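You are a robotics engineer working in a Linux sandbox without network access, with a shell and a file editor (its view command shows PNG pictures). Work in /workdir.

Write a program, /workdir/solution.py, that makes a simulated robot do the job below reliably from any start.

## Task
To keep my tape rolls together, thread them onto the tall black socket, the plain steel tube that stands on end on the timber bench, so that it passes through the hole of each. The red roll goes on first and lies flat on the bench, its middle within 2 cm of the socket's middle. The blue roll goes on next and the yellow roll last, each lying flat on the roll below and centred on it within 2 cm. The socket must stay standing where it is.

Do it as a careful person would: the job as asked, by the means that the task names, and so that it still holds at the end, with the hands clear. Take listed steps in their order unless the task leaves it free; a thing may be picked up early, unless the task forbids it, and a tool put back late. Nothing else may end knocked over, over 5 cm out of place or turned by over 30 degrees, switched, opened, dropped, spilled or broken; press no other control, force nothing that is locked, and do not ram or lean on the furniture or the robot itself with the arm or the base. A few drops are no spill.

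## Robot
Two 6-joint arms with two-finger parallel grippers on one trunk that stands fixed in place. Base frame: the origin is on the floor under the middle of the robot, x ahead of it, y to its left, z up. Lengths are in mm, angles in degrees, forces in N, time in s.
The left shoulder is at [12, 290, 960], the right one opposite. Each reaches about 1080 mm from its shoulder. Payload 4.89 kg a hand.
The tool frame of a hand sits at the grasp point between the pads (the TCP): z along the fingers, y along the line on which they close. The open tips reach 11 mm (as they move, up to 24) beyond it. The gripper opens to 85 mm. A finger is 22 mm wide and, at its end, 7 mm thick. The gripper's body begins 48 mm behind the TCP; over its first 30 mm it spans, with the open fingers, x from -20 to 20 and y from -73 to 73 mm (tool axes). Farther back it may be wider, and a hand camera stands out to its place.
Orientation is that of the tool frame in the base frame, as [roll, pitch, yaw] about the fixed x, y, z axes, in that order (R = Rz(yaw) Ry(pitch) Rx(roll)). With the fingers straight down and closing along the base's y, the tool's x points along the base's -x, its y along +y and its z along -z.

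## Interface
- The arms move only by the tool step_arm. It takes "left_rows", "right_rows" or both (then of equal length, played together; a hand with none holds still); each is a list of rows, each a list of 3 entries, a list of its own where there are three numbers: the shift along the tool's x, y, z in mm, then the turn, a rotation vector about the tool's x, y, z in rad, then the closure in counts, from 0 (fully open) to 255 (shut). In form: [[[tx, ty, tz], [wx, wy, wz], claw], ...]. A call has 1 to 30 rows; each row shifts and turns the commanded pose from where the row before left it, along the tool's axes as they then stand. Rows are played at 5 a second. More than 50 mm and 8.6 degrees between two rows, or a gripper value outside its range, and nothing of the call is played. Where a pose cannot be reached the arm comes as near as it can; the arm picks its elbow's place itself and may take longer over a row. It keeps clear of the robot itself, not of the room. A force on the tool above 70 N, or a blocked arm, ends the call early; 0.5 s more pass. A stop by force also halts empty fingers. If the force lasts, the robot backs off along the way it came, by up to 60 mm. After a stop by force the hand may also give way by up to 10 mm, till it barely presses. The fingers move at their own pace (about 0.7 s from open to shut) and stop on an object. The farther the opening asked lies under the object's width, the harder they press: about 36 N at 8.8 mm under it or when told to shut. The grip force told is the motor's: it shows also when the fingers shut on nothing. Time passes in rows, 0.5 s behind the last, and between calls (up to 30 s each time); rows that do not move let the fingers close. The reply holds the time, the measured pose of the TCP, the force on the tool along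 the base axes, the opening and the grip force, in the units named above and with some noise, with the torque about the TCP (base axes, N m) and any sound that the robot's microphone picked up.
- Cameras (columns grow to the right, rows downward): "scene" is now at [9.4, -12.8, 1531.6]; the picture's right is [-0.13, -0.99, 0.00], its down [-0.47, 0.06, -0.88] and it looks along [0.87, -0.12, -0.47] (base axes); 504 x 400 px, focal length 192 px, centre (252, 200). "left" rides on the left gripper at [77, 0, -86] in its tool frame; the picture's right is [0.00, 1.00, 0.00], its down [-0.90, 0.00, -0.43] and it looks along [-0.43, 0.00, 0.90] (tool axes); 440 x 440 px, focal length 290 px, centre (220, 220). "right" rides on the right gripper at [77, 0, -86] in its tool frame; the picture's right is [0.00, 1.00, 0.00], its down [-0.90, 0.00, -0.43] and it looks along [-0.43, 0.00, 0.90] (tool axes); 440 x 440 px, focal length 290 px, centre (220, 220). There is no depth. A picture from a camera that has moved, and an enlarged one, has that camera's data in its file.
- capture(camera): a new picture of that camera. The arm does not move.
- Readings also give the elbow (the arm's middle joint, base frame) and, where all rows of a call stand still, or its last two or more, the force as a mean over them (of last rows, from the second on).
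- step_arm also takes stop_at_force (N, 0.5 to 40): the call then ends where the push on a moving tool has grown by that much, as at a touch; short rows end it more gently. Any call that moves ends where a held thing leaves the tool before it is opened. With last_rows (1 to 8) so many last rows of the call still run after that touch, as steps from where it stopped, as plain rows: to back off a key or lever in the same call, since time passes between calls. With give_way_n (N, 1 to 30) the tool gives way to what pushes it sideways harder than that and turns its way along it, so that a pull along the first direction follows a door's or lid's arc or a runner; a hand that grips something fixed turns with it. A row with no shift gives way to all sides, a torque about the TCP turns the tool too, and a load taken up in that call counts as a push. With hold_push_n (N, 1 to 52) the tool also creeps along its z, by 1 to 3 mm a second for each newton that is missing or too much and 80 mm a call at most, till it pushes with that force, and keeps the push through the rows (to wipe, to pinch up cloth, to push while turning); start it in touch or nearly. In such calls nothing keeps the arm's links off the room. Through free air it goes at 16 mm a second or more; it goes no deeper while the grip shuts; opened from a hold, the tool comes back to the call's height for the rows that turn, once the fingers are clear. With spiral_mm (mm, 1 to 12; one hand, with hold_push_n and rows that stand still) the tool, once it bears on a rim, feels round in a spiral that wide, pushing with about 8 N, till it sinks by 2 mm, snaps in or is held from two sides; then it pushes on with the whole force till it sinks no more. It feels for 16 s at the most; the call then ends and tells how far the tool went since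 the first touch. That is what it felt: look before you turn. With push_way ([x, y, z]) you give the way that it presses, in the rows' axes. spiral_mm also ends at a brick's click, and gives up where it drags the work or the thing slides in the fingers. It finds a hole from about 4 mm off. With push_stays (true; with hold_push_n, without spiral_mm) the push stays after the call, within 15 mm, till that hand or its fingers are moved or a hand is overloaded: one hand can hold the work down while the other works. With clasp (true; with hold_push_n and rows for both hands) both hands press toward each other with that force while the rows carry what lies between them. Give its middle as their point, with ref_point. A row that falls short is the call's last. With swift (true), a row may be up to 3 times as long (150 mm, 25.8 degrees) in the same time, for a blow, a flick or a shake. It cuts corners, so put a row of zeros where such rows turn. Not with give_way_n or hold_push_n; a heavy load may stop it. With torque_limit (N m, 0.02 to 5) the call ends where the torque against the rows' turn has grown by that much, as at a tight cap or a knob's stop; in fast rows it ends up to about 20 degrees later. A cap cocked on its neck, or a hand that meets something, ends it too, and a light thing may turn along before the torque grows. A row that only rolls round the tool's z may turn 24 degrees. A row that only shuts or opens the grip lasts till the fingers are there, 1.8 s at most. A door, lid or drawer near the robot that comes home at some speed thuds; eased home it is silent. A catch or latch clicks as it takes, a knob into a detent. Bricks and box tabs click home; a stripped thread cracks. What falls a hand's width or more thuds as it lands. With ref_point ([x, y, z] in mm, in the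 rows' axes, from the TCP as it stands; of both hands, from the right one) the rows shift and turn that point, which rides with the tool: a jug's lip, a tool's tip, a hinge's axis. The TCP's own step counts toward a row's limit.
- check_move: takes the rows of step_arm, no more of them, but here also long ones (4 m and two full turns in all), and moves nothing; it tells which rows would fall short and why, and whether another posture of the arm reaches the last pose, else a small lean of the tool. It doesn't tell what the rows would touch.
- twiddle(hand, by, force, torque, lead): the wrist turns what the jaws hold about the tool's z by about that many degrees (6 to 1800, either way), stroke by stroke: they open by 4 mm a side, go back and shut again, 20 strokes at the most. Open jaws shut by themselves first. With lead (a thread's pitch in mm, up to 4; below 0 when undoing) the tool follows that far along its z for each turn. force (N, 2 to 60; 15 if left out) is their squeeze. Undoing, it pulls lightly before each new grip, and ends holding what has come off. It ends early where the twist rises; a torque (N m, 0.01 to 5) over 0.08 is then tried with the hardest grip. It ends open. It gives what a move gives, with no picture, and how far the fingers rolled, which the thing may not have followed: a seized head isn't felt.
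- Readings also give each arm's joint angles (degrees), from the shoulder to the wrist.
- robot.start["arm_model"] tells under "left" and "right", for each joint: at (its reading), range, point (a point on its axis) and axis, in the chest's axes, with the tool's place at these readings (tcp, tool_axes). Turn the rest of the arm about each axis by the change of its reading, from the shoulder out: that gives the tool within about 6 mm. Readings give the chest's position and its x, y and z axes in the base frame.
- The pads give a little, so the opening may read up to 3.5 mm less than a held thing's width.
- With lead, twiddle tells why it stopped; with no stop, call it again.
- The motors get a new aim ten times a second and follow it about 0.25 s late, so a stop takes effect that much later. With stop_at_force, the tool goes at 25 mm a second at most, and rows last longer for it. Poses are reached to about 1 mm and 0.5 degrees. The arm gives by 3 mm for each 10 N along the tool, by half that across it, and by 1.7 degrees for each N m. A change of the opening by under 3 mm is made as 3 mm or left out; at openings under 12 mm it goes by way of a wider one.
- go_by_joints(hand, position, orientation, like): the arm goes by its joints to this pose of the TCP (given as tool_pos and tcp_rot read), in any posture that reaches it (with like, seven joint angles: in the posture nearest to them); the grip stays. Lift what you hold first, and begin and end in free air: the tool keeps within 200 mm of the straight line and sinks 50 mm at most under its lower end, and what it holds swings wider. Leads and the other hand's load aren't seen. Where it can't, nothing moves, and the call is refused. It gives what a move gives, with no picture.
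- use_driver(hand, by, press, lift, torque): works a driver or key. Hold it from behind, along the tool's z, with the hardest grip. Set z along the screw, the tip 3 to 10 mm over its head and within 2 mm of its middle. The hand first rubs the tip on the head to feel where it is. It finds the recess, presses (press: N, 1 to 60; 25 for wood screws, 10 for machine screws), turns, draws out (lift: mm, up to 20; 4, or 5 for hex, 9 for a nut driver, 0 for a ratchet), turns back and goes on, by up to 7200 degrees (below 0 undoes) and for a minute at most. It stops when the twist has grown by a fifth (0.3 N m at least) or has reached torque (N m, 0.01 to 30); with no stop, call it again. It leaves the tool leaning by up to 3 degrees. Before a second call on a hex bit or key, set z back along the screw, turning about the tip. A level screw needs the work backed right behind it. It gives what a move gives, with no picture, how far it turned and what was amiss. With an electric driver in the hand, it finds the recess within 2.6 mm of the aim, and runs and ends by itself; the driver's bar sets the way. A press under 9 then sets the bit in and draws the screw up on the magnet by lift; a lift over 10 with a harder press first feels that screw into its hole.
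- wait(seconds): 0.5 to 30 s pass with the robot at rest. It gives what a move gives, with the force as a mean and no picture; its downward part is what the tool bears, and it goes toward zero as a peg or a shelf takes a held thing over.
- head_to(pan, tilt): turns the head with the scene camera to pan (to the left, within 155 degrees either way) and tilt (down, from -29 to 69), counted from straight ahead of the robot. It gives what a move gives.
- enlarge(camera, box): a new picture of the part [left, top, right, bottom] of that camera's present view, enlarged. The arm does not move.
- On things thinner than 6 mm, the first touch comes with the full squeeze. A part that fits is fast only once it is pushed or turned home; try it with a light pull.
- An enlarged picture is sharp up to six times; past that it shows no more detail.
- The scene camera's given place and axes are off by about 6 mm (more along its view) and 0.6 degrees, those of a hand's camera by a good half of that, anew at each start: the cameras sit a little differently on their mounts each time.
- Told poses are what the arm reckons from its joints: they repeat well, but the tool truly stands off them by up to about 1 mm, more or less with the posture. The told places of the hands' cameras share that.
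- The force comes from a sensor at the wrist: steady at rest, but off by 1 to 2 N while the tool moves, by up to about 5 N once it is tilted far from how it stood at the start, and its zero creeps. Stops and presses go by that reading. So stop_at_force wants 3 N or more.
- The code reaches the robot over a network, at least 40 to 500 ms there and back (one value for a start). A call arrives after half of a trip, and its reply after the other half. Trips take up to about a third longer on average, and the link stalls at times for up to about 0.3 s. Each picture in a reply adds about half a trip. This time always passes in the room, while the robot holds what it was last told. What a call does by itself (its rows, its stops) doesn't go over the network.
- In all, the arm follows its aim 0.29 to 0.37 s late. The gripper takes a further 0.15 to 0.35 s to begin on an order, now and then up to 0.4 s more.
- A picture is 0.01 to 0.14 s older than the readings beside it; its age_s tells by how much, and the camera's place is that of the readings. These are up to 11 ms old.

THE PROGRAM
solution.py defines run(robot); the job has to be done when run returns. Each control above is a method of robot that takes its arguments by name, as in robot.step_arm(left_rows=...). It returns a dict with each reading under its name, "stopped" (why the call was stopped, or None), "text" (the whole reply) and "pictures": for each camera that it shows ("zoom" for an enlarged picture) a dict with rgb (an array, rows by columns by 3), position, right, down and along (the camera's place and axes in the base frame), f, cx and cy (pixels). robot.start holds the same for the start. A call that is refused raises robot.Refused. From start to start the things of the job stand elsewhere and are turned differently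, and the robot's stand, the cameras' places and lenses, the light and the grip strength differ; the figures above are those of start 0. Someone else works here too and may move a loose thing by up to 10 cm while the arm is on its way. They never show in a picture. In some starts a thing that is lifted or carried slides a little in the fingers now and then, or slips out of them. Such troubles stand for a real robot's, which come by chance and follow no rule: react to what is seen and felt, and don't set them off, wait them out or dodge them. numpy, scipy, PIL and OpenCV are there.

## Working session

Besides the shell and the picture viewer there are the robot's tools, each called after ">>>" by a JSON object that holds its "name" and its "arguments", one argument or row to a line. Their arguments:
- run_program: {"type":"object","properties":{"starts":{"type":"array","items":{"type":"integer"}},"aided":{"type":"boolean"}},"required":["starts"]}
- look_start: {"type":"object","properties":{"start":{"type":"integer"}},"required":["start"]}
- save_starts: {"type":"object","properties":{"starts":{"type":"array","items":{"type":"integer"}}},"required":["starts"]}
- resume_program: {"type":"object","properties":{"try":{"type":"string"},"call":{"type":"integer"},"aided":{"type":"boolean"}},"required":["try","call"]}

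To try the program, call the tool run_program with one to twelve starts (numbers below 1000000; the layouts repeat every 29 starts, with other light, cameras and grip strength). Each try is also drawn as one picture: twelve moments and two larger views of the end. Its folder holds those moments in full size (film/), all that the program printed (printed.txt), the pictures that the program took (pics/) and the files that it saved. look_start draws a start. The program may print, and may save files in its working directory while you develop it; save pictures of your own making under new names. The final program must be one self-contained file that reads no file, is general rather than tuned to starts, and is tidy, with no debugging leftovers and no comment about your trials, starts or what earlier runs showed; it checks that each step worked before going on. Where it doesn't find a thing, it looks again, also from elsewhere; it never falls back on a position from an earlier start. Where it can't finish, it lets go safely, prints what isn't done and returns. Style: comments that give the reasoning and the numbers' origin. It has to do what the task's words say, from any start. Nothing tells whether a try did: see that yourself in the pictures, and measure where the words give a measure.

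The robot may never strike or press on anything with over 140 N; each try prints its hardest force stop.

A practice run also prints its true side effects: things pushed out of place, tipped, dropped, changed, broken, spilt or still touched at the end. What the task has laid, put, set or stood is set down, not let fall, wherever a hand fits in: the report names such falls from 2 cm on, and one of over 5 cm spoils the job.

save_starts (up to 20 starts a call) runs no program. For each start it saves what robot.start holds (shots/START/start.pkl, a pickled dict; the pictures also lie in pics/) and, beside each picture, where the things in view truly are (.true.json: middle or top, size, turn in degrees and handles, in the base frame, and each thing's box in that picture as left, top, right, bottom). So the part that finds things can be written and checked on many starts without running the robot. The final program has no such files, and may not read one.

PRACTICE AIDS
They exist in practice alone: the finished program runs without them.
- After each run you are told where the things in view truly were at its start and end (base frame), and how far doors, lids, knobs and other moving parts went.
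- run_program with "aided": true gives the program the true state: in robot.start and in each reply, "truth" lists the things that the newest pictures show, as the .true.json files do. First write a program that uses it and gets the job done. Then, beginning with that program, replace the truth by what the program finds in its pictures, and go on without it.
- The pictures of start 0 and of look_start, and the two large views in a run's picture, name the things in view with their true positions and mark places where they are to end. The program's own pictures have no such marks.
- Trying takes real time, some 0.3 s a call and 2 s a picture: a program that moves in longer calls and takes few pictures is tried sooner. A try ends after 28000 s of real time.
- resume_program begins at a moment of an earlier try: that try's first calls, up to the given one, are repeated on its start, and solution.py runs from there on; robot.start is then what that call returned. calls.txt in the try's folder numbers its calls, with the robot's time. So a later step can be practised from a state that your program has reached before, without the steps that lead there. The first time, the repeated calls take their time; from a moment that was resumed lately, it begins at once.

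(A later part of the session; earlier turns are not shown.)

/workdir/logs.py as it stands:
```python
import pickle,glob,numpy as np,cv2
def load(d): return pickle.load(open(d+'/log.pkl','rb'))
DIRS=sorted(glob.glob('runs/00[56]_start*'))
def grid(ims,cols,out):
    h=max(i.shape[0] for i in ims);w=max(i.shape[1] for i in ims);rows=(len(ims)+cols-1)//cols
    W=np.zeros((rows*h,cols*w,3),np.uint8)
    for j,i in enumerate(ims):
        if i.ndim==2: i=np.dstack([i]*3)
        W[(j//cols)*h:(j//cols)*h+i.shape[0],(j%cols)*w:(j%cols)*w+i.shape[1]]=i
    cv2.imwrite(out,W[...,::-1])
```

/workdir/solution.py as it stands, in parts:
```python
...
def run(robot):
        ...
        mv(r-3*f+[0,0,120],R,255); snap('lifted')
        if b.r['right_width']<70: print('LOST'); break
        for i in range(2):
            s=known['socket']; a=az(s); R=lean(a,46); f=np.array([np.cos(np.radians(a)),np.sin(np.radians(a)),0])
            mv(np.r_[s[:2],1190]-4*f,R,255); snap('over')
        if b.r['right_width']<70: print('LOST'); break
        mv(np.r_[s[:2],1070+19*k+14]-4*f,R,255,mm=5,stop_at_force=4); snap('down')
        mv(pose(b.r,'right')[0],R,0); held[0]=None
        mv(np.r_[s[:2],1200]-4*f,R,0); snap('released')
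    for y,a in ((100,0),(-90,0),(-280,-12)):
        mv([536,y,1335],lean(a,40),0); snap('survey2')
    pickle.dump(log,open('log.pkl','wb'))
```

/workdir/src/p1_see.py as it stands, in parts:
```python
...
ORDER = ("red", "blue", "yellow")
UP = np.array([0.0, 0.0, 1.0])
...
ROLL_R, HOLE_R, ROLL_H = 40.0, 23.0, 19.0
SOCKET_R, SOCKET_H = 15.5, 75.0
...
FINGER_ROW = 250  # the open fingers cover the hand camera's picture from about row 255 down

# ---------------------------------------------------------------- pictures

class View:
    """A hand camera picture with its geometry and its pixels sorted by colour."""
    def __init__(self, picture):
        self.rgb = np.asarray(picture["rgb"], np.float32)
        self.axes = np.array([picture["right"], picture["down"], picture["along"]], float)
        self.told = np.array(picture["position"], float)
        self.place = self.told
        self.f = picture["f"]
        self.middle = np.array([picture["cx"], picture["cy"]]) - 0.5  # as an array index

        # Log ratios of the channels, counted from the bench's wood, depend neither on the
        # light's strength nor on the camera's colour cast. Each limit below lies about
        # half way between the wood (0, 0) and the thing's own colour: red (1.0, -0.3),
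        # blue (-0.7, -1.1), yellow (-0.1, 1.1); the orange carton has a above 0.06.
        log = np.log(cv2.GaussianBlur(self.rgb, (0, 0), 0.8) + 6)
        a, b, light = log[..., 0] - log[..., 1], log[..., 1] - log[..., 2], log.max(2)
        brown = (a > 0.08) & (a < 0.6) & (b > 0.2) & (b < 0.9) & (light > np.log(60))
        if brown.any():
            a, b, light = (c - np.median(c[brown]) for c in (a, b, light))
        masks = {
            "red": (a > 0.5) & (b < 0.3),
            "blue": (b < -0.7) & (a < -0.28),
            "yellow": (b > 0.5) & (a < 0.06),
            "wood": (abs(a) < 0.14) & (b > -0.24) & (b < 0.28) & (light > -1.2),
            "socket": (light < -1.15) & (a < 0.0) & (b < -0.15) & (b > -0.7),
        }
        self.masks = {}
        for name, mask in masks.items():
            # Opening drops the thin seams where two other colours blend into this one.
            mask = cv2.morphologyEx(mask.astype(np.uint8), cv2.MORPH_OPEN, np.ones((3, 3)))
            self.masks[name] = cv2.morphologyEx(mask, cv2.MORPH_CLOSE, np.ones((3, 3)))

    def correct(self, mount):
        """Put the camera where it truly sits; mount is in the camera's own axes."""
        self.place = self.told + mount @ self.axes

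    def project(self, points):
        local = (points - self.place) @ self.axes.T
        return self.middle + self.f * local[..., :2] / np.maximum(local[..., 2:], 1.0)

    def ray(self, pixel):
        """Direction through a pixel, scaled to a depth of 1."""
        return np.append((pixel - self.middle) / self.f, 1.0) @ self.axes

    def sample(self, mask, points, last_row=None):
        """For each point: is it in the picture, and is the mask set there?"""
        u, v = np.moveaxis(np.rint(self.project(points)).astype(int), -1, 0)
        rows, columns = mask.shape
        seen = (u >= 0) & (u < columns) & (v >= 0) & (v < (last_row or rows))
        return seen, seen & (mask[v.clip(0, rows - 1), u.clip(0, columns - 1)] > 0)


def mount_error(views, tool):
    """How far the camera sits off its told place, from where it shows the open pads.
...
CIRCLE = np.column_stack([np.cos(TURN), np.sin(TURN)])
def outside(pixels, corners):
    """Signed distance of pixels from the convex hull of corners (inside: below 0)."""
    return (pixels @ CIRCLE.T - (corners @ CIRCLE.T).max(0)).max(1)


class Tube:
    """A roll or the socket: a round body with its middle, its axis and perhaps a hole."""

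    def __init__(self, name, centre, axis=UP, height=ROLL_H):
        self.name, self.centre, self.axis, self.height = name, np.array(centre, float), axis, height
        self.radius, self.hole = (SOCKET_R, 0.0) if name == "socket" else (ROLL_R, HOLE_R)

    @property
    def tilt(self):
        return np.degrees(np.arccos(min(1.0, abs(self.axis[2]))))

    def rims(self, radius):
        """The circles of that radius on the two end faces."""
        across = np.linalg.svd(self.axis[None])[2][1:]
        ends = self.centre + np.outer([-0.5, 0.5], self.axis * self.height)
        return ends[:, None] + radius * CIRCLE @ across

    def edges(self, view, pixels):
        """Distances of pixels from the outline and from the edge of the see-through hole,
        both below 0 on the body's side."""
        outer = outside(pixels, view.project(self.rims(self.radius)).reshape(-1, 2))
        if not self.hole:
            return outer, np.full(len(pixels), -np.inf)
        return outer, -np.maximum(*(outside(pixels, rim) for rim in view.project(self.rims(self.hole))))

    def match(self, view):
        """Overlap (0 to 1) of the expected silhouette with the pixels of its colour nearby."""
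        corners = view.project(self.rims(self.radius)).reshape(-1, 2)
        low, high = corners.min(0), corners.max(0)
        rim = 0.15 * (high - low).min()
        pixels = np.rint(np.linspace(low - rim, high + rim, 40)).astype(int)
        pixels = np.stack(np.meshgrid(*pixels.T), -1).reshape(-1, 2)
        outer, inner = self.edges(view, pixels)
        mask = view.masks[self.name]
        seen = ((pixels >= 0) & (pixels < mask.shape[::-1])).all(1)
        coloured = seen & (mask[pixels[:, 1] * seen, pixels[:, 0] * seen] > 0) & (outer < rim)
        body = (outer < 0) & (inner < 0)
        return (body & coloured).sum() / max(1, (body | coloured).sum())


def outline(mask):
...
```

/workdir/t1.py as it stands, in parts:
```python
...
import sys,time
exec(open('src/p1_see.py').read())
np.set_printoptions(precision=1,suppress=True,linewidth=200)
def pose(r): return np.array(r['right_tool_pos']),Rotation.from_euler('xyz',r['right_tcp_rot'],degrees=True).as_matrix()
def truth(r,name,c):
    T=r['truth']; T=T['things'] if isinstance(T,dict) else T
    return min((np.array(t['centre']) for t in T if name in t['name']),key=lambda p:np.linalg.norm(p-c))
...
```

View /workdir/v/a.png

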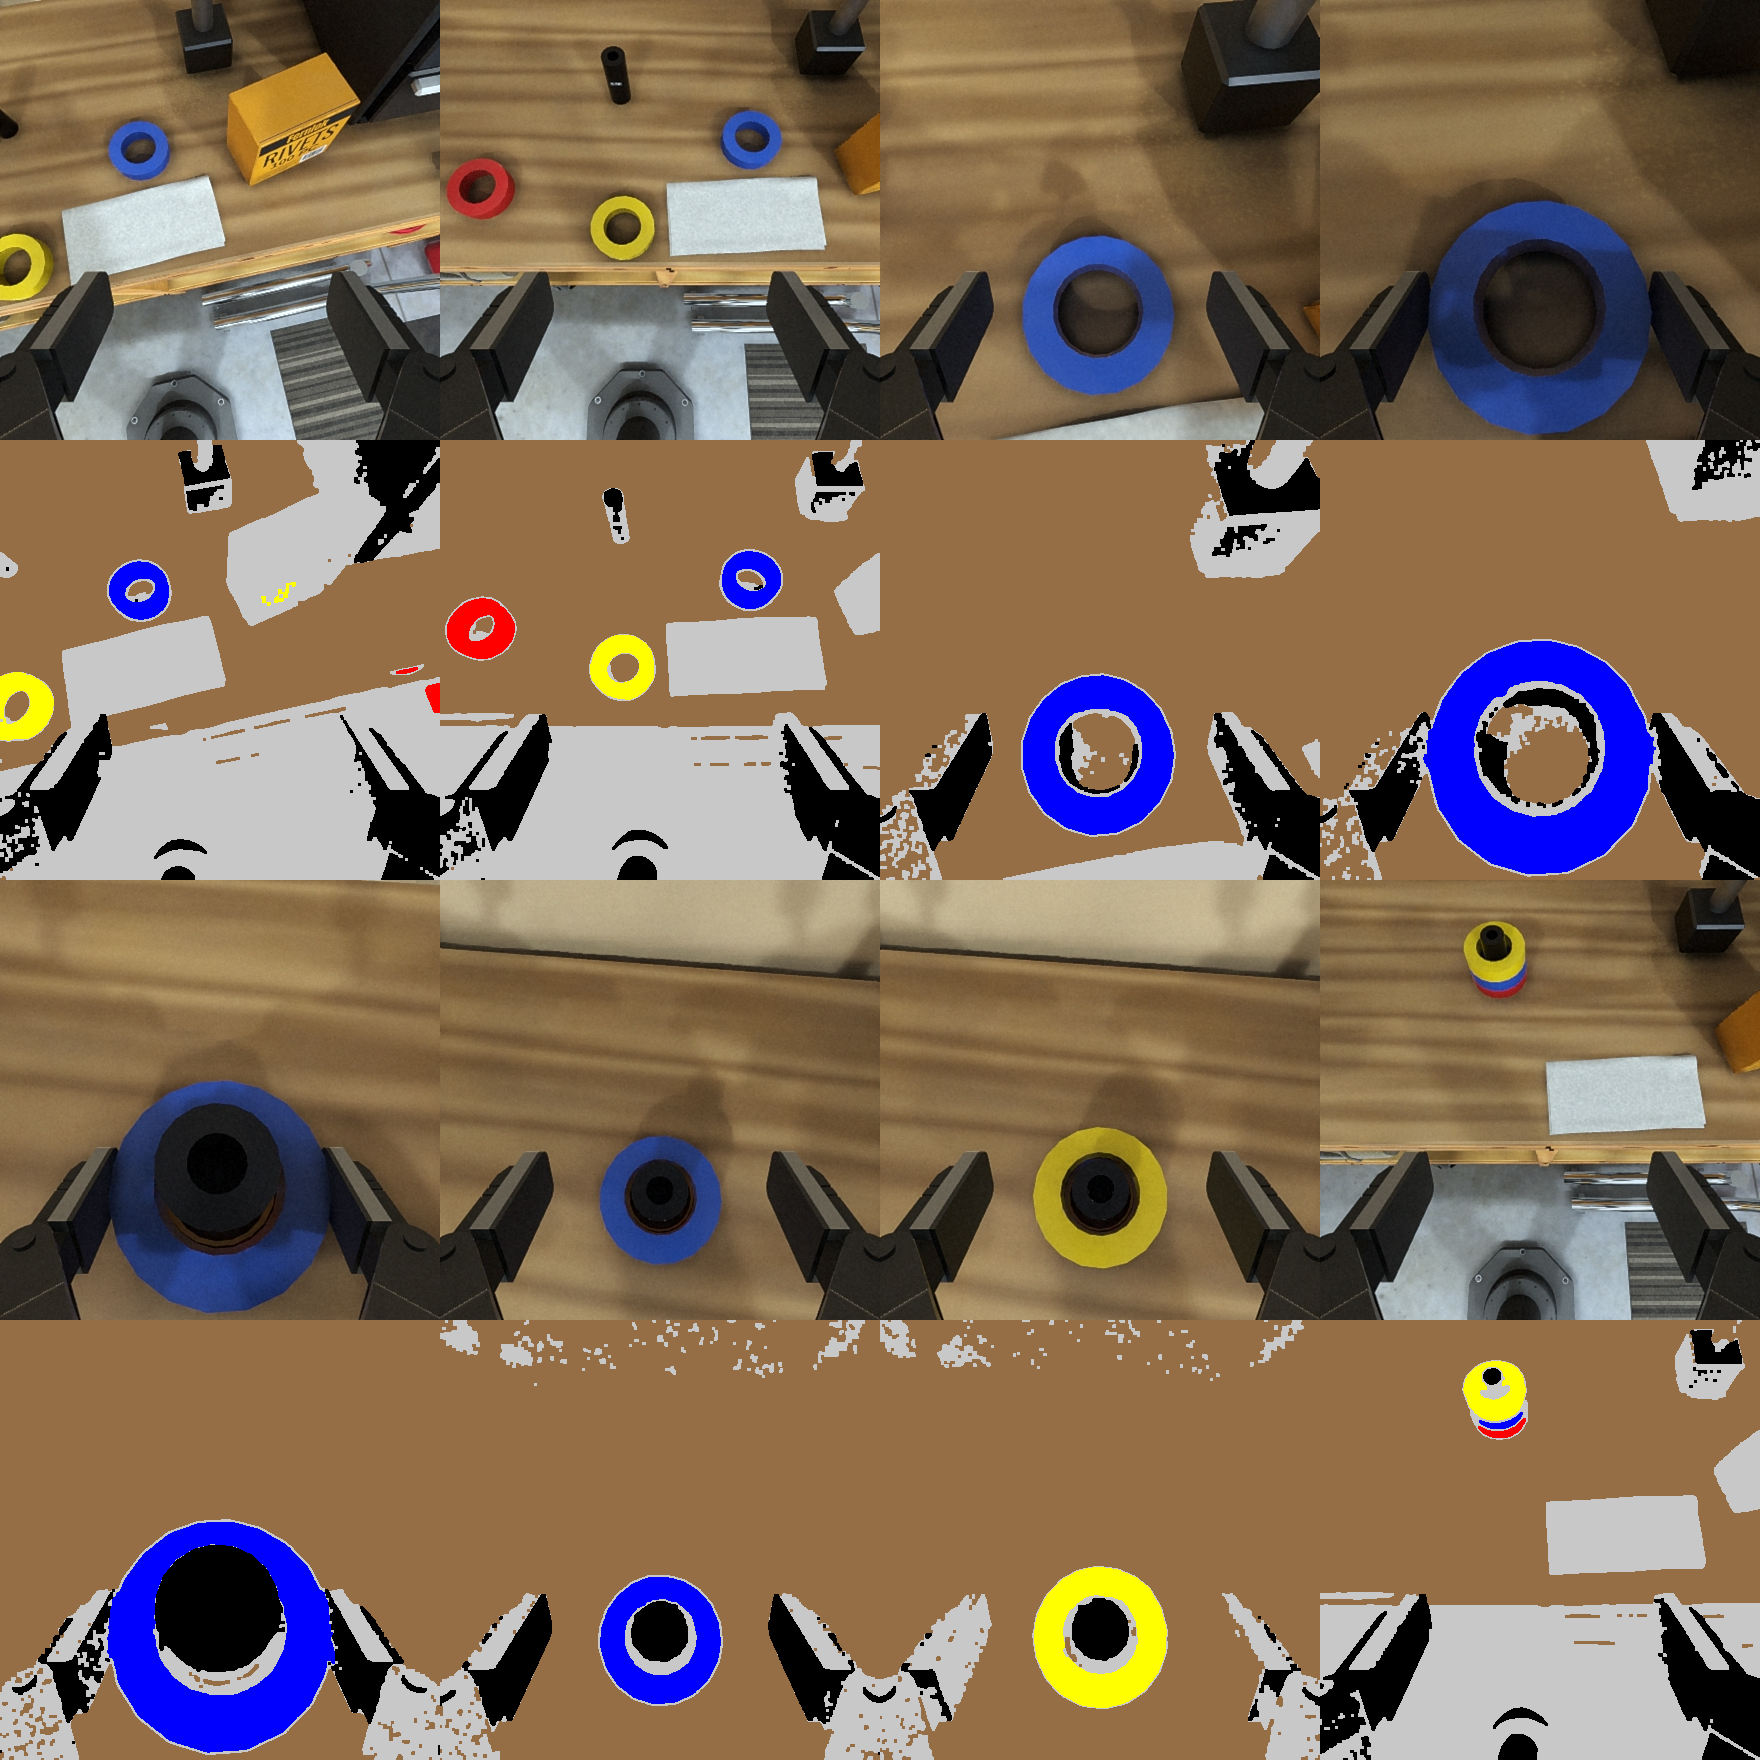

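```bash
cd /workdir; python3 - <<'E'
s=open('src/p1_see.py').read()
s=s.replace('''            "socket": (light < -1.15) & (a < 0.0) & (b < -0.15) & (b > -0.7),
''','''            # The socket's side mirrors the wood; only its top face is a neutral black.
            "socket": (light < -1.1) & (a < 0.3) & (b > -0.7) & (b < 0.4),
            "socket top": (light < -1.1) & (a < 0.0) & (b > -0.7) & (b < -0.15),
''')
s=s[:s.index('class Tube:')]+'''class Tube:
    """A roll, the socket or the socket's top face: a round body with a middle and an axis."""

    def __init__(self, name, centre, axis=UP):
        self.name, self.centre, self.axis = name, np.array(centre, float), axis
        self.radius = ROLL_R if name in ORDER else SOCKET_R
        self.height = {"socket": SOCKET_H, "socket top": 0.0}.get(name, ROLL_H)
        self.across = np.linalg.svd(axis[None])[2][1:]

    @property
    def tilt(self):
        return np.degrees(np.arccos(min(1.0, abs(self.axis[2]))))

    @property
    def bottom(self):
        return self.rims(self.radius)[..., 2].min()

    def moved(self, change):
        """Shifted by change[:3] and tipped by change[3:5], both in mm at the rim."""
        axis = self.axis + change[3:5] @ self.across / self.radius
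        return Tube(self.name, self.centre + change[:3], axis / np.linalg.norm(axis))

    def rims(self, radius):
        """The circles of that radius on the lower and on the upper face."""
        ends = self.centre + np.outer([-0.5, 0.5], self.axis * self.height)
        return ends[:, None] + radius * CIRCLE @ self.across

    def corners(self, view):
        return view.project(self.rims(self.radius)).reshape(-1, 2)

    def distance(self, points):
        """Signed distance of points from the body, its hole counted as filled."""
        along = (points - self.centre) @ self.axis
        out = np.linalg.norm((points - self.centre) @ self.across.T, axis=-1) - self.radius
        over = abs(along) - self.height / 2
        return np.where((out > 0) & (over > 0), np.hypot(out, over), np.maximum(out, over))

    def match(self, view):
        """Overlap (0 to 1) of the expected silhouette with the pixels of its colour nearby."""
        corners = self.corners(view)
        low, high = corners.min(0), corners.max(0)
        fringe = 0.15 * (high - low).min()
        pixels = np.rint(np.linspace(low - fringe, high + fringe, 40)).astype(int)
        pixels = np.stack(np.meshgrid(*pixels.T), -1).reshape(-1, 2)
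        gap = outside(pixels, corners)
        mask = view.masks[self.name]
        seen = ((pixels >= 0) & (pixels < mask.shape[::-1])).all(1)
        coloured = seen & (mask[pixels[:, 1] * seen, pixels[:, 0] * seen] > 0) & (gap < fringe)
        body = gap < 0
        if self.name in ORDER:
            # The hole's wall loses its colour at a grazing view, so it counts neither way.
            lower, upper = (outside(pixels, rim) < 0 for rim in view.project(self.rims(HOLE_R)))
            wall = upper & ~lower
            body, coloured = body & ~upper, coloured & ~wall
        return (body & coloured).sum() / max(1, (body | coloured).sum())


def outline(mask):
    """Points between set and unset pixels, as (column, row)."""
    v, u = np.nonzero(mask[:, 1:] != mask[:, :-1])
    w, x = np.nonzero(mask[1:] != mask[:-1])
    return np.vstack([np.column_stack([u + 0.5, v]), np.column_stack([x, w + 0.5])])


def fit_outline(tube, views, freedoms=3):
    """Move a tube so that its silhouette lies on the edges of its colour in all the views.

    freedoms: 2 shifts it on the level, 3 also in height, 5 also tips it.
    """
    def posed(x):
        return tube.moved(np.append(x[1:], np.zeros(5 - freedoms)))

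    def misses(x, sets):
        # x[0]: blur makes a patch of colour a little too fat or too thin.
        guess = posed(x)
        gaps = [outside(points, guess.corners(view)) - x[0] for view, points in sets]
        return np.append(np.concatenate(gaps), 2 * x[0])

    x = np.zeros(1 + freedoms)
    outlines = [outline(view.masks[tube.name]) for view in views]
    for band in (10.0, 4.0, 2.0):  # mm; edges farther off belong to something else
        sets = []
        for view, points in zip(views, outlines):
            width = 1 + band * view.f / np.linalg.norm(tube.centre - view.place)
            near = points[abs(outside(points, posed(x).corners(view))) < width]
            if len(near) > 20:
                sets.append((view, near[::1 + len(near) // 300]))
        if sets:
            x = least_squares(misses, x, args=(sets,), loss="cauchy", f_scale=band / 3, max_nfev=25).x
    return posed(x)


def fit_rims(roll, view):
    """From close above: place and tilt of a roll by the two rims of its upper face.

    Perspective sets a tilted ring's two circles off centre, by about 4 px for 10 degrees.
    """
    paint = view.rgb @ {"red": (1, -1, 0), "blue": (-1, 0, 1), "yellow": (0, 1, -1)}[roll.name]
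    paint = ndimage.gaussian_filter(paint, 1.0)
    for reach in (7, 3):  # px to each side of where the rim is expected
        offsets = np.arange(-reach, reach + 0.1, 0.25)
        rims = []
        for radius, away in ((ROLL_R, 1), (HOLE_R, -1)):
            rim = view.project(roll.rims(radius)[1])
            out = away * (rim - rim.mean(0))
            out /= np.linalg.norm(out, axis=1, keepdims=True)
            scan = rim[:, None] + offsets[:, None] * out[:, None]
            drop = -np.gradient(ndimage.map_coordinates(paint, [scan[..., 1], scan[..., 0]], mode="nearest"), axis=1)
            k = drop.argmax(1)
            clear = (k > 0) & (k < len(offsets) - 1) & (drop.max(1) > 0.3 * np.median(drop.max(1)))
            rims.append((radius, scan[np.arange(len(k)), k][clear]))

        def misses(x):
            guess = roll.moved(x)
            return np.concatenate([outside(points, view.project(guess.rims(r)[1])) for r, points in rims] + [x[3:] / 10])

        roll = roll.moved(least_squares(misses, np.zeros(5), loss="cauchy", f_scale=0.7, max_nfev=25).x)
    return roll


def find_roll(name, views):
    """The roll of that colour, wherever it is and however it lies; None if none fits."""
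    found = []
    for view in views:
        count, labels, stats, _ = cv2.connectedComponentsWithStats(view.masks[name])
        for k in range(1, count):
            if stats[k, cv2.CC_STAT_AREA] < 250:  # a fifth of a roll at 500 mm
                continue
            # A ring's longest extent is its diameter however it lies: that gives the range.
            pixel, radius = cv2.minEnclosingCircle(np.argwhere(labels == k)[:, ::-1].astype(np.float32))
            guess = Tube(name, view.place + view.ray(np.array(pixel)) * ROLL_R * view.f / radius)
            guess = fit_outline(guess, [view])
            showing = [v for v in views if guess.match(v) > 0.35]
            if showing:
                guess = fit_outline(guess, showing)
                found.append((max(guess.match(v) for v in showing), guess))
    score, roll = max(found, key=lambda f: f[0], default=(0, None))
    return roll if score > 0.6 else None


def find_socket(views, bench):
    """The bare socket: where most views show a slim black post with light on both sides."""
    places = np.stack(np.meshgrid(np.arange(*MAP_X, 5.0), np.arange(*MAP_Y, 5.0), [bench]), -1).reshape(-1, 1, 3)
    axis = places + np.outer(np.linspace(5, SOCKET_H - 2, 5), UP)
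    votes = np.zeros(len(places))
    for view in views:
        side = np.cross(axis - view.place, UP)
        side /= np.linalg.norm(side, axis=-1, keepdims=True) + 1e-9
        dark = [view.sample(view.masks["socket"], axis + side * SOCKET_R * k, FINGER_ROW)[1].mean(1)
                for k in (-1.6, -0.6, 0.6, 1.6)]
        votes += np.clip(np.minimum(dark[1], dark[2]) - np.maximum(dark[0], dark[3]), 0, None)
    guess = Tube("socket", places[votes.argmax(), 0] + UP * SOCKET_H / 2)
    showing = [v for v in views if guess.match(v) > 0.4]
    if len(showing) < 2:
        return None
    guess = fit_outline(guess, showing, freedoms=2)
    return guess if max(guess.match(v) for v in showing) > 0.65 else None


def socket_in(roll, views, bench):
    """The socket, if its top face shows over this roll's hole in at least two views."""
    play = np.arange(-9, 9.1, 1.5)  # the hole leaves 7.5 mm to each side
    places = np.stack(np.meshgrid(roll.centre[0] + play, roll.centre[1] + play, [bench + SOCKET_H]), -1).reshape(-1, 1, 3)
    disc = places + 0.8 * SOCKET_R * np.column_stack([CIRCLE[::8], np.zeros(8)])
    black = np.array([v.sample(v.masks["socket"], disc, FINGER_ROW)[1].mean(1) for v in views])
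    k = black.sum(0).argmax()
    if (black[:, k] > 0.7).sum() < 2:
        return None
    return Tube("socket", places[k, 0] - UP * SOCKET_H / 2)


# ---------------------------------------------------------------- what stands in the way

class Clutter:
    """Distances to whatever else stands on the bench.

    Space through which some view shows bare wood is free. What is left, where it stands
    on the bench without a gap, is taken as solid; so is all that no view covers.
    """

    def __init__(self, views, bench, known):
        xs, ys = np.arange(*MAP_X, CELL), np.arange(*MAP_Y, CELL)
        zs = bench + np.arange(CELL / 2, MAP_HEIGHT, CELL)
        self.origin = np.array([xs[0], ys[0], zs[0]])
        grid = np.stack(np.meshgrid(xs, ys, zs, indexing="ij"), -1)
        free = np.zeros(grid.shape[:3], bool)
        for view in views:
            ground = view.masks["wood"].copy()
            for tube in known:  # these are reckoned with by their exact shape
                if tube.match(view) > 0.3:
                    hull = cv2.convexHull(np.rint(tube.corners(view)).astype(np.int32))
                    cv2.fillConvexPoly(ground, hull, 1)
                    cv2.polylines(ground, [hull], True, 1, 7)  # with its blurred edge and shadow
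            free |= view.sample(ground, grid, FINGER_ROW)[1]

        # The bench begins where its wood does; rays nearer than that meet the floor.
        bare = free[:, :, 0]
        self.front = xs[int(np.median(bare.argmax(0)[bare.any(0)]))]
        free[xs < self.front + 2 * CELL] = True
        gap = free[:, :, :-2] & free[:, :, 1:-1] & free[:, :, 2:]
        self.levels = np.where(gap.any(2), gap.argmax(2), len(zs))
        solid = np.arange(len(zs)) < self.levels[..., None]
        self.field = CELL * np.where(solid, 0.5 - ndimage.distance_transform_edt(solid),
                                     ndimage.distance_transform_edt(~solid) - 0.5)

    def distance(self, points):
        cells = (points - self.origin) / CELL
        return ndimage.map_coordinates(self.field, cells.T, order=1, mode="nearest")
'''
s=s.replace('''

# ---------------------------------------------------------------- pictures''','''
# The part of the room that is searched and mapped: all that the right hand reaches ahead.
MAP_X, MAP_Y, MAP_HEIGHT, CELL = (480, 1080), (-700, 620), 330, 6.0


# ---------------------------------------------------------------- pictures''')
open('src/p1_see.py','w').write(s)
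E
cat > t3.py <<'E'
from t1 import *
ims=[]
for d in DIRS:
    L=load(d); V=[View(r['pictures']['right']) for t,r in L]
    m,q=mount_error(V[:4],pose(L[0][1]))
    for v in V: v.correct(m)
    t0=time.time(); s=''; R=[find_roll(n,V[:4]) for n in ORDER]
    bench=np.median([t.bottom for t in R]); S=find_socket(V[:4],bench)
    C=Clutter(V[:4],bench,R+[S])
    print(d[5:],[min((t.centre-truth(r,'roll',t.centre) for _,r in L[:4]),key=np.linalg.norm).round(1).tolist() for t in R],S.centre-truth(L[1][1],'socket',S.centre),[round(S.match(v),2) for v in V[:4]].__repr__().replace('np.float64',''),[socket_in(t,V[:4],bench) for t in R],C.front,round(time.time()-t0,1))
    im=cv2.applyColorMap(np.clip(C.levels*6*255/250,0,255).astype(np.uint8),cv2.COLORMAP_TURBO)[::-1,::-1,::-1]
    ims.append(cv2.resize(im,None,fx=4,fy=4,interpolation=cv2.INTER_NEAREST))
    k=-1; s=''
    for i,((tag,r),v) in enumerate(zip(L,V)):
        if tag=='hover130' and L[i-1][0]!=tag: k+=1; print(s) if s else 0; s='   '
        if tag in('gripped','down','released','over','hover60') and L[i-1][0]!=tag:
            t=find_roll(ORDER[k],[v])
            if t is None: s+=f' {tag} None'; continue
            if tag not in ('down','released'): t=fit_rims(t,v)
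            s+=f" {tag[:4]} {t.centre-truth(r,'roll',t.centre)} {t.match(v):.2f} t{t.tilt:.0f}"
            if tag=='over':
                T=Tube('socket top',S.centre+[5,-4,37.5]); T=fit_outline(T,[v],2); s+=f" S{(T.centre-truth(r,'socket',T.centre))[:2]} {T.match(v):.2f}"
    print(s)
    if len(L)>35:
        Y=find_roll('yellow',V[-3:]); S=socket_in(Y,V[-3:],bench); print('    end',Y.centre-truth(L[-2][1],'roll',Y.centre),S and S.centre-truth(L[-2][1],'socket',S.centre),find_roll('red',V[-3:]),find_roll('blue',V[-3:]))
grid(ims[:4],2,'v/a.png')
E
python3 t3.py
```

```text
005_start1 [[0.8, 0.8, -0.7], [0.5, 0.5, 0.6], [1.6, 0.3, -0.6]] [1.1 0.9 0.4] [(0.0), (0.76), (0.79), (0.66)] [None, None, None] 600.0 1.1
    hove [ 0.1  0.2 -1.3] 0.99 t7 grip [ 0.7 -0.1 -0.3] 0.96 t5 over [-0.2  0.7 -0.4] 0.97 t7 S[-0.2  0.2] 0.86 down [ 0.6  0.1 -0.8] 0.66 t0 rele [ 0.4  0.4 -1.6] 0.98 t0
    hove [-0.1 -0.  -1. ] 0.98 t9 grip [ 0.4 -0.1  0.3] 0.95 t5 over [ 0.4 -0.2  0.6] 0.92 t5 S[-0.6  0.1] 0.91 down [ 0.1  0.5 -2.2] 0.88 t0 rele [ 0.3  0.4 -3.5] 0.96 t0
    hove [ 0.3  0.2 -1.2] 0.96 t9 grip [ 0.7  0.1 -0.1] 0.97 t5 over [0.3 0.7 0.3] 0.96 t4 S[-0.1  0. ] 0.96 down [ 0.1 -0.3 -1.7] 0.95 t0 rele [-0.1 -0.3 -0.8] 0.98 t0
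    end [0.7 0.3 0.9] [-0.8  0.3  0.4] None None
006_start13 [[1.1, 1.1, 0.9], [1.5, 1.1, -0.3], [1.9, 1.5, -0.1]] [0.1 0.9 0.9] [(0.05), (0.73), (0.74), (0.51)] [None, None, None] 600.0 0.9
    hove [ 0.8  0.5 -2.1] 0.98 t6 grip [ 1.   0.4 -1.4] 0.96 t5
006_start17 [[-0.0, 0.3, -0.1], [-0.3, 0.4, -0.1], [-0.0, 0.8, -0.5]] [-1.1  0.5  0.9] [(0.08), (0.79), (0.79), (0.59)] [None, None, None] 600.0 0.9
    hove [ 0.1 -0.2 -1.3] 1.00 t7 grip [-0.1  0.2 -0.3] 0.95 t4 over [ 0.4 -0.1  0.3] 0.97 t4 S[-0.6 -0.5] 0.88 down [-0.2 -0.2 -1.2] 0.69 t0 rele [-0.4 -0.  -1.5] 0.99 t0
    hove [-0.4 -0.2 -1. ] 0.98 t9 grip [ 0.  -0.2  0.4] 0.93 t6
006_start3 [[1.9, 0.9, 0.1], [1.8, 0.4, -0.6], [1.5, 0.8, -1.5]] [1.  1.4 0.1] [(0.71), (0.69), (0.73), (0.0)] [None, None, None] 594.0 0.8
    hove [ 0.6  0.3 -0.3] 0.99 t2 grip [ 1.   0.4 -1. ] 0.96 t5 over [ 1.1  0.1 -1.5] 0.97 t4 S[ 0.3 -0.5] 0.83 down [ 0.9  0.3 -2.5] 0.65 t0 rele [ 1.3  0.3 -1.7] 0.96 t0
    hove [ 0.7 -0.3 -1.4] 0.99 t6 grip [ 0.9 -0.9 -1.2] 0.92 t4 over [ 0.6 -0.1 -0.5] 0.92 t4 S[-0.6 -0.1] 0.86 down [ 1.1  0.1 -3.1] 0.86 t0 rele [ 1.3  0.3 -6.1] 0.94 t0
    hove [ 0.7  0.4 -1.2] 0.97 t4 grip [ 0.9  0.2 -1. ] 0.97 t4 over [ 0.8  0.6 -0.6] 0.95 t4 S[ 0.5 -0.3] 0.94 down [ 0.6  0.3 -2.2] 0.97 t0 rele [ 0.9  0.4 -1.2] 0.99 t0
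    end [1.5 1.8 1.1] [-2.5  0.3  0.1] None None
006_start6 [[-0.5, -0.8, -1.0], [-0.6, -1.0, -0.9], [-0.3, -0.7, -1.1]] [-3.4 -0.6 -0.1] [(0.0), (0.61), (0.67), (0.7)] [None, None, None] 600.0 0.9
    hove [-0.1 -0.4 -1.6] 0.98 t4 grip [-0.4 -0.4 -2. ] 0.97 t6
006_start7 [[0.7, -0.9, -2.7], [-0.5, -1.3, 0.2], [0.9, -1.0, -1.6]] [-0.4 -0.8 -0.6] [(0.2), (0.76), (0.79), (0.25)] [None, None, None] 600.0 1.0
    hove [-0.   0.2 -1. ] 0.96 t5 grip [ 0.5  0.5 -1.4] 0.94 t6 over [ 0.5  1.3 -0.5] 0.97 t6 S[-0.7  0.5] 0.89 down [-0.5  0.5 -2.4] 0.63 t0 rele [-0.2 -0.2 -2.4] 0.97 t0
    hove [-0.   0.2 -1.7] 0.96 t8 grip [-0.3  0.2 -1.9] 0.94 t7 over [-0.   0.4 -1.1] 0.94 t6 S[-1.2  0.3] 0.92 down [-0.8  1.  -2.6] 0.86 t0 rele [-0.6 -0.5 -4.1] 0.95 t0
    hove [-0.4  0.1 -1.6] 0.97 t8 grip [ 0.2  0.5 -0.6] 0.96 t6 over [ 0.7  0.5 -1. ] 0.97 t6 S[-0.6  0.1] 0.97 down [ 0.2  0.2 -2.6] 0.97 t0 rele [ 0.1 -0.2 -1.9] 0.98 t0
    end [ 0.2 -0.7  0.4] [-2.3 -0.7 -0.6] None None
006_start9 [[0.3, 0.7, -0.6], [-0.0, 1.0, 0.5], [0.9, 0.2, -3.2]] [-0.1  1.1  0.4] [(0.0), (0.78), (0.78), (0.68)] [None, None, None] 600.0 1.0
    hove [ 0.3 -0.5 -1.4] 0.99 t8 grip [ 1.  -0.9 -0.4] 0.96 t6 over [ 0.1  0.6 -0.3] 0.97 t7 S[-0.2 -0.3] 0.85 down [-0.6  0.1 -1.4] 0.66 t0 rele [-0.3 -0.1 -1.4] 0.97 t0
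    hove [-0.  -0.5 -0.5] 0.98 t9 grip [ 0.6  0.1 -0. ] 0.95 t5 over [ 0.7 -0.2  0.5] 0.93 t6 S[-0.9 -0.4] 0.90 down [ 0.1 -0.2 -2.4] 0.88 t0 rele [-0.  -0.1 -3.9] 0.94 t0
    hove [ 0.2 -0.4 -1.1] 0.97 t10 grip [ 0.7 -0.1 -0.1] 0.93 t7 over [ 0.3 -0.6 -0.5] 0.95 t6 S[-0.1 -0.6] 0.96 down [ 0.3 -0.5 -1.6] 0.96 t0 rele [ 0.2 -0.2 -0.7] 0.98 t0
    end [-0.7  1.6  1.5] [-2.7  1.6  0.4] None None
```

View /workdir/v/a.png

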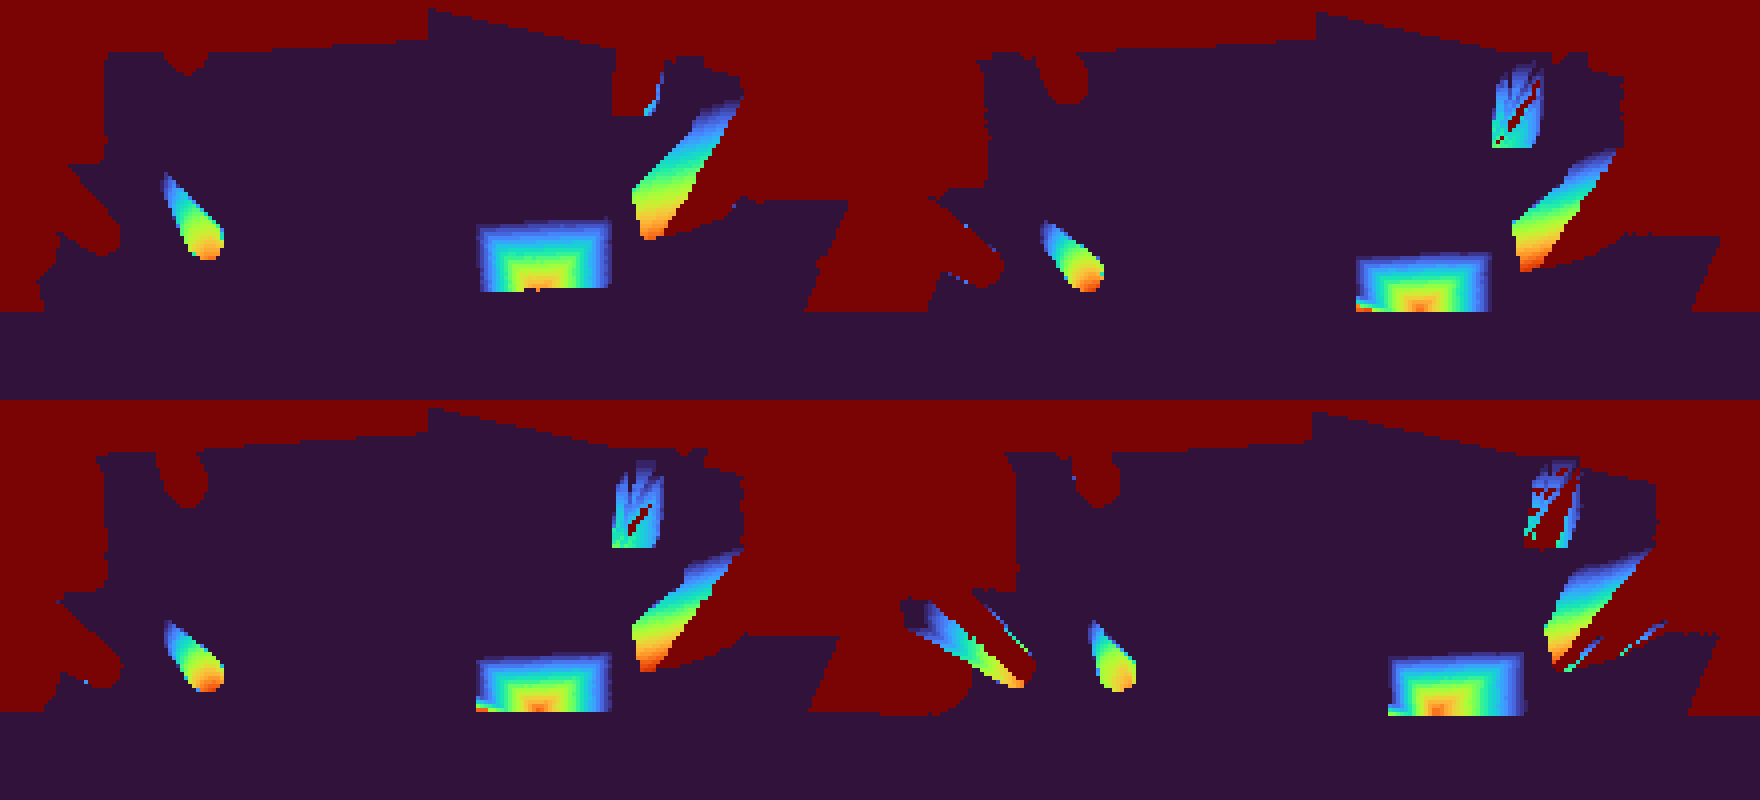

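```bash
cd /workdir; cat > t4.py <<'E'
from t1 import *
import t1
for ro,hr in ((39.8,22.5),(39.8,23),(39.8,23.4),(39.8,23.8),(39.8,24.2),(39.6,23.4),(39.6,23.8)):
  t1.ROLL_R=ro; t1.HOLE_R=hr; E={}
  for d in DIRS[:1]+DIRS[3:4]+DIRS[5:]:
    L=load(d); V=[View(r['pictures']['right']) for t,r in L[:4]]
    m,q=mount_error(V,pose(L[0][1])); k=-1
    for i,(tag,r) in enumerate(L):
        if tag=='hover130' and L[i-1][0]!=tag: k+=1
        if tag in('gripped','over','hover60','hover130') and L[i-1][0]!=tag:
            v=View(r['pictures']['right']); v.correct(m)
            t=fit_rims(find_roll(ORDER[k],[v]),v)
            E.setdefault(tag,[]).append(np.r_[t.centre-truth(r,'roll',t.centre),np.degrees(t.axis[:2]),t.tilt])
  print(ro,hr,*[f"{k} {np.mean(e,0)[2:]} mx{np.max(e,0)[5]:.0f}" for k,e in E.items()])
E
python3 t4.py
```

```text
39.8 22.5 hover130 [ 1.  -9.  -2.2  9.7] mx12 hover60 [ 0.3 -7.6 -1.1 11.5] mx14 gripped [ 0.4  5.1 -2.7  6.6] mx8 over [0.  2.8 1.4 5.5] mx11
39.8 23 hover130 [-0.1 -6.8 -1.6  7.3] mx10 hover60 [-0.4 -4.6 -0.3  5.5] mx8 gripped [-0.2  2.9 -2.4  4.7] mx7 over [0.1 4.7 0.7 5.4] mx6
39.8 23.4 hover130 [-1.2 -3.  -0.3  3.3] mx6 hover60 [-0.5 -1.1 -0.1  1.2] mx2 gripped [-0.6 -1.4 -0.1  1.5] mx2 over [-0.4  2.4  0.1  2.7] mx4
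39.8 23.8 hover130 [-1.3  0.6  0.7  2. ] mx4 hover60 [-1.1 -0.1  0.3  0.6] mx1 gripped [-1.1 -0.6  0.1  0.7] mx1 over [-0.9 -0.6  0.1  0.8] mx1
39.8 24.2 hover130 [-0.9  3.7  0.6  4. ] mx6 hover60 [-1.3  1.3 -0.1  1.8] mx3 gripped [-1.3  0.6 -0.2  1.3] mx3 over [-1.3 -1.2  0.   1.6] mx4
39.6 23.4 hover130 [-0.1 -2.   0.   2.4] mx4 hover60 [ 0.2 -0.8 -0.1  0.8] mx1 gripped [-0.1 -1.   0.   1.1] mx2 over [ 0.   0.6 -0.   1.4] mx3
39.6 23.8 hover130 [-0.   1.6  0.7  2.4] mx4 hover60 [-0.4  0.2  0.3  0.6] mx2 gripped [-0.7 -0.4  0.1  0.5] mx1 over [-0.5 -0.6  0.1  0.7] mx2
```

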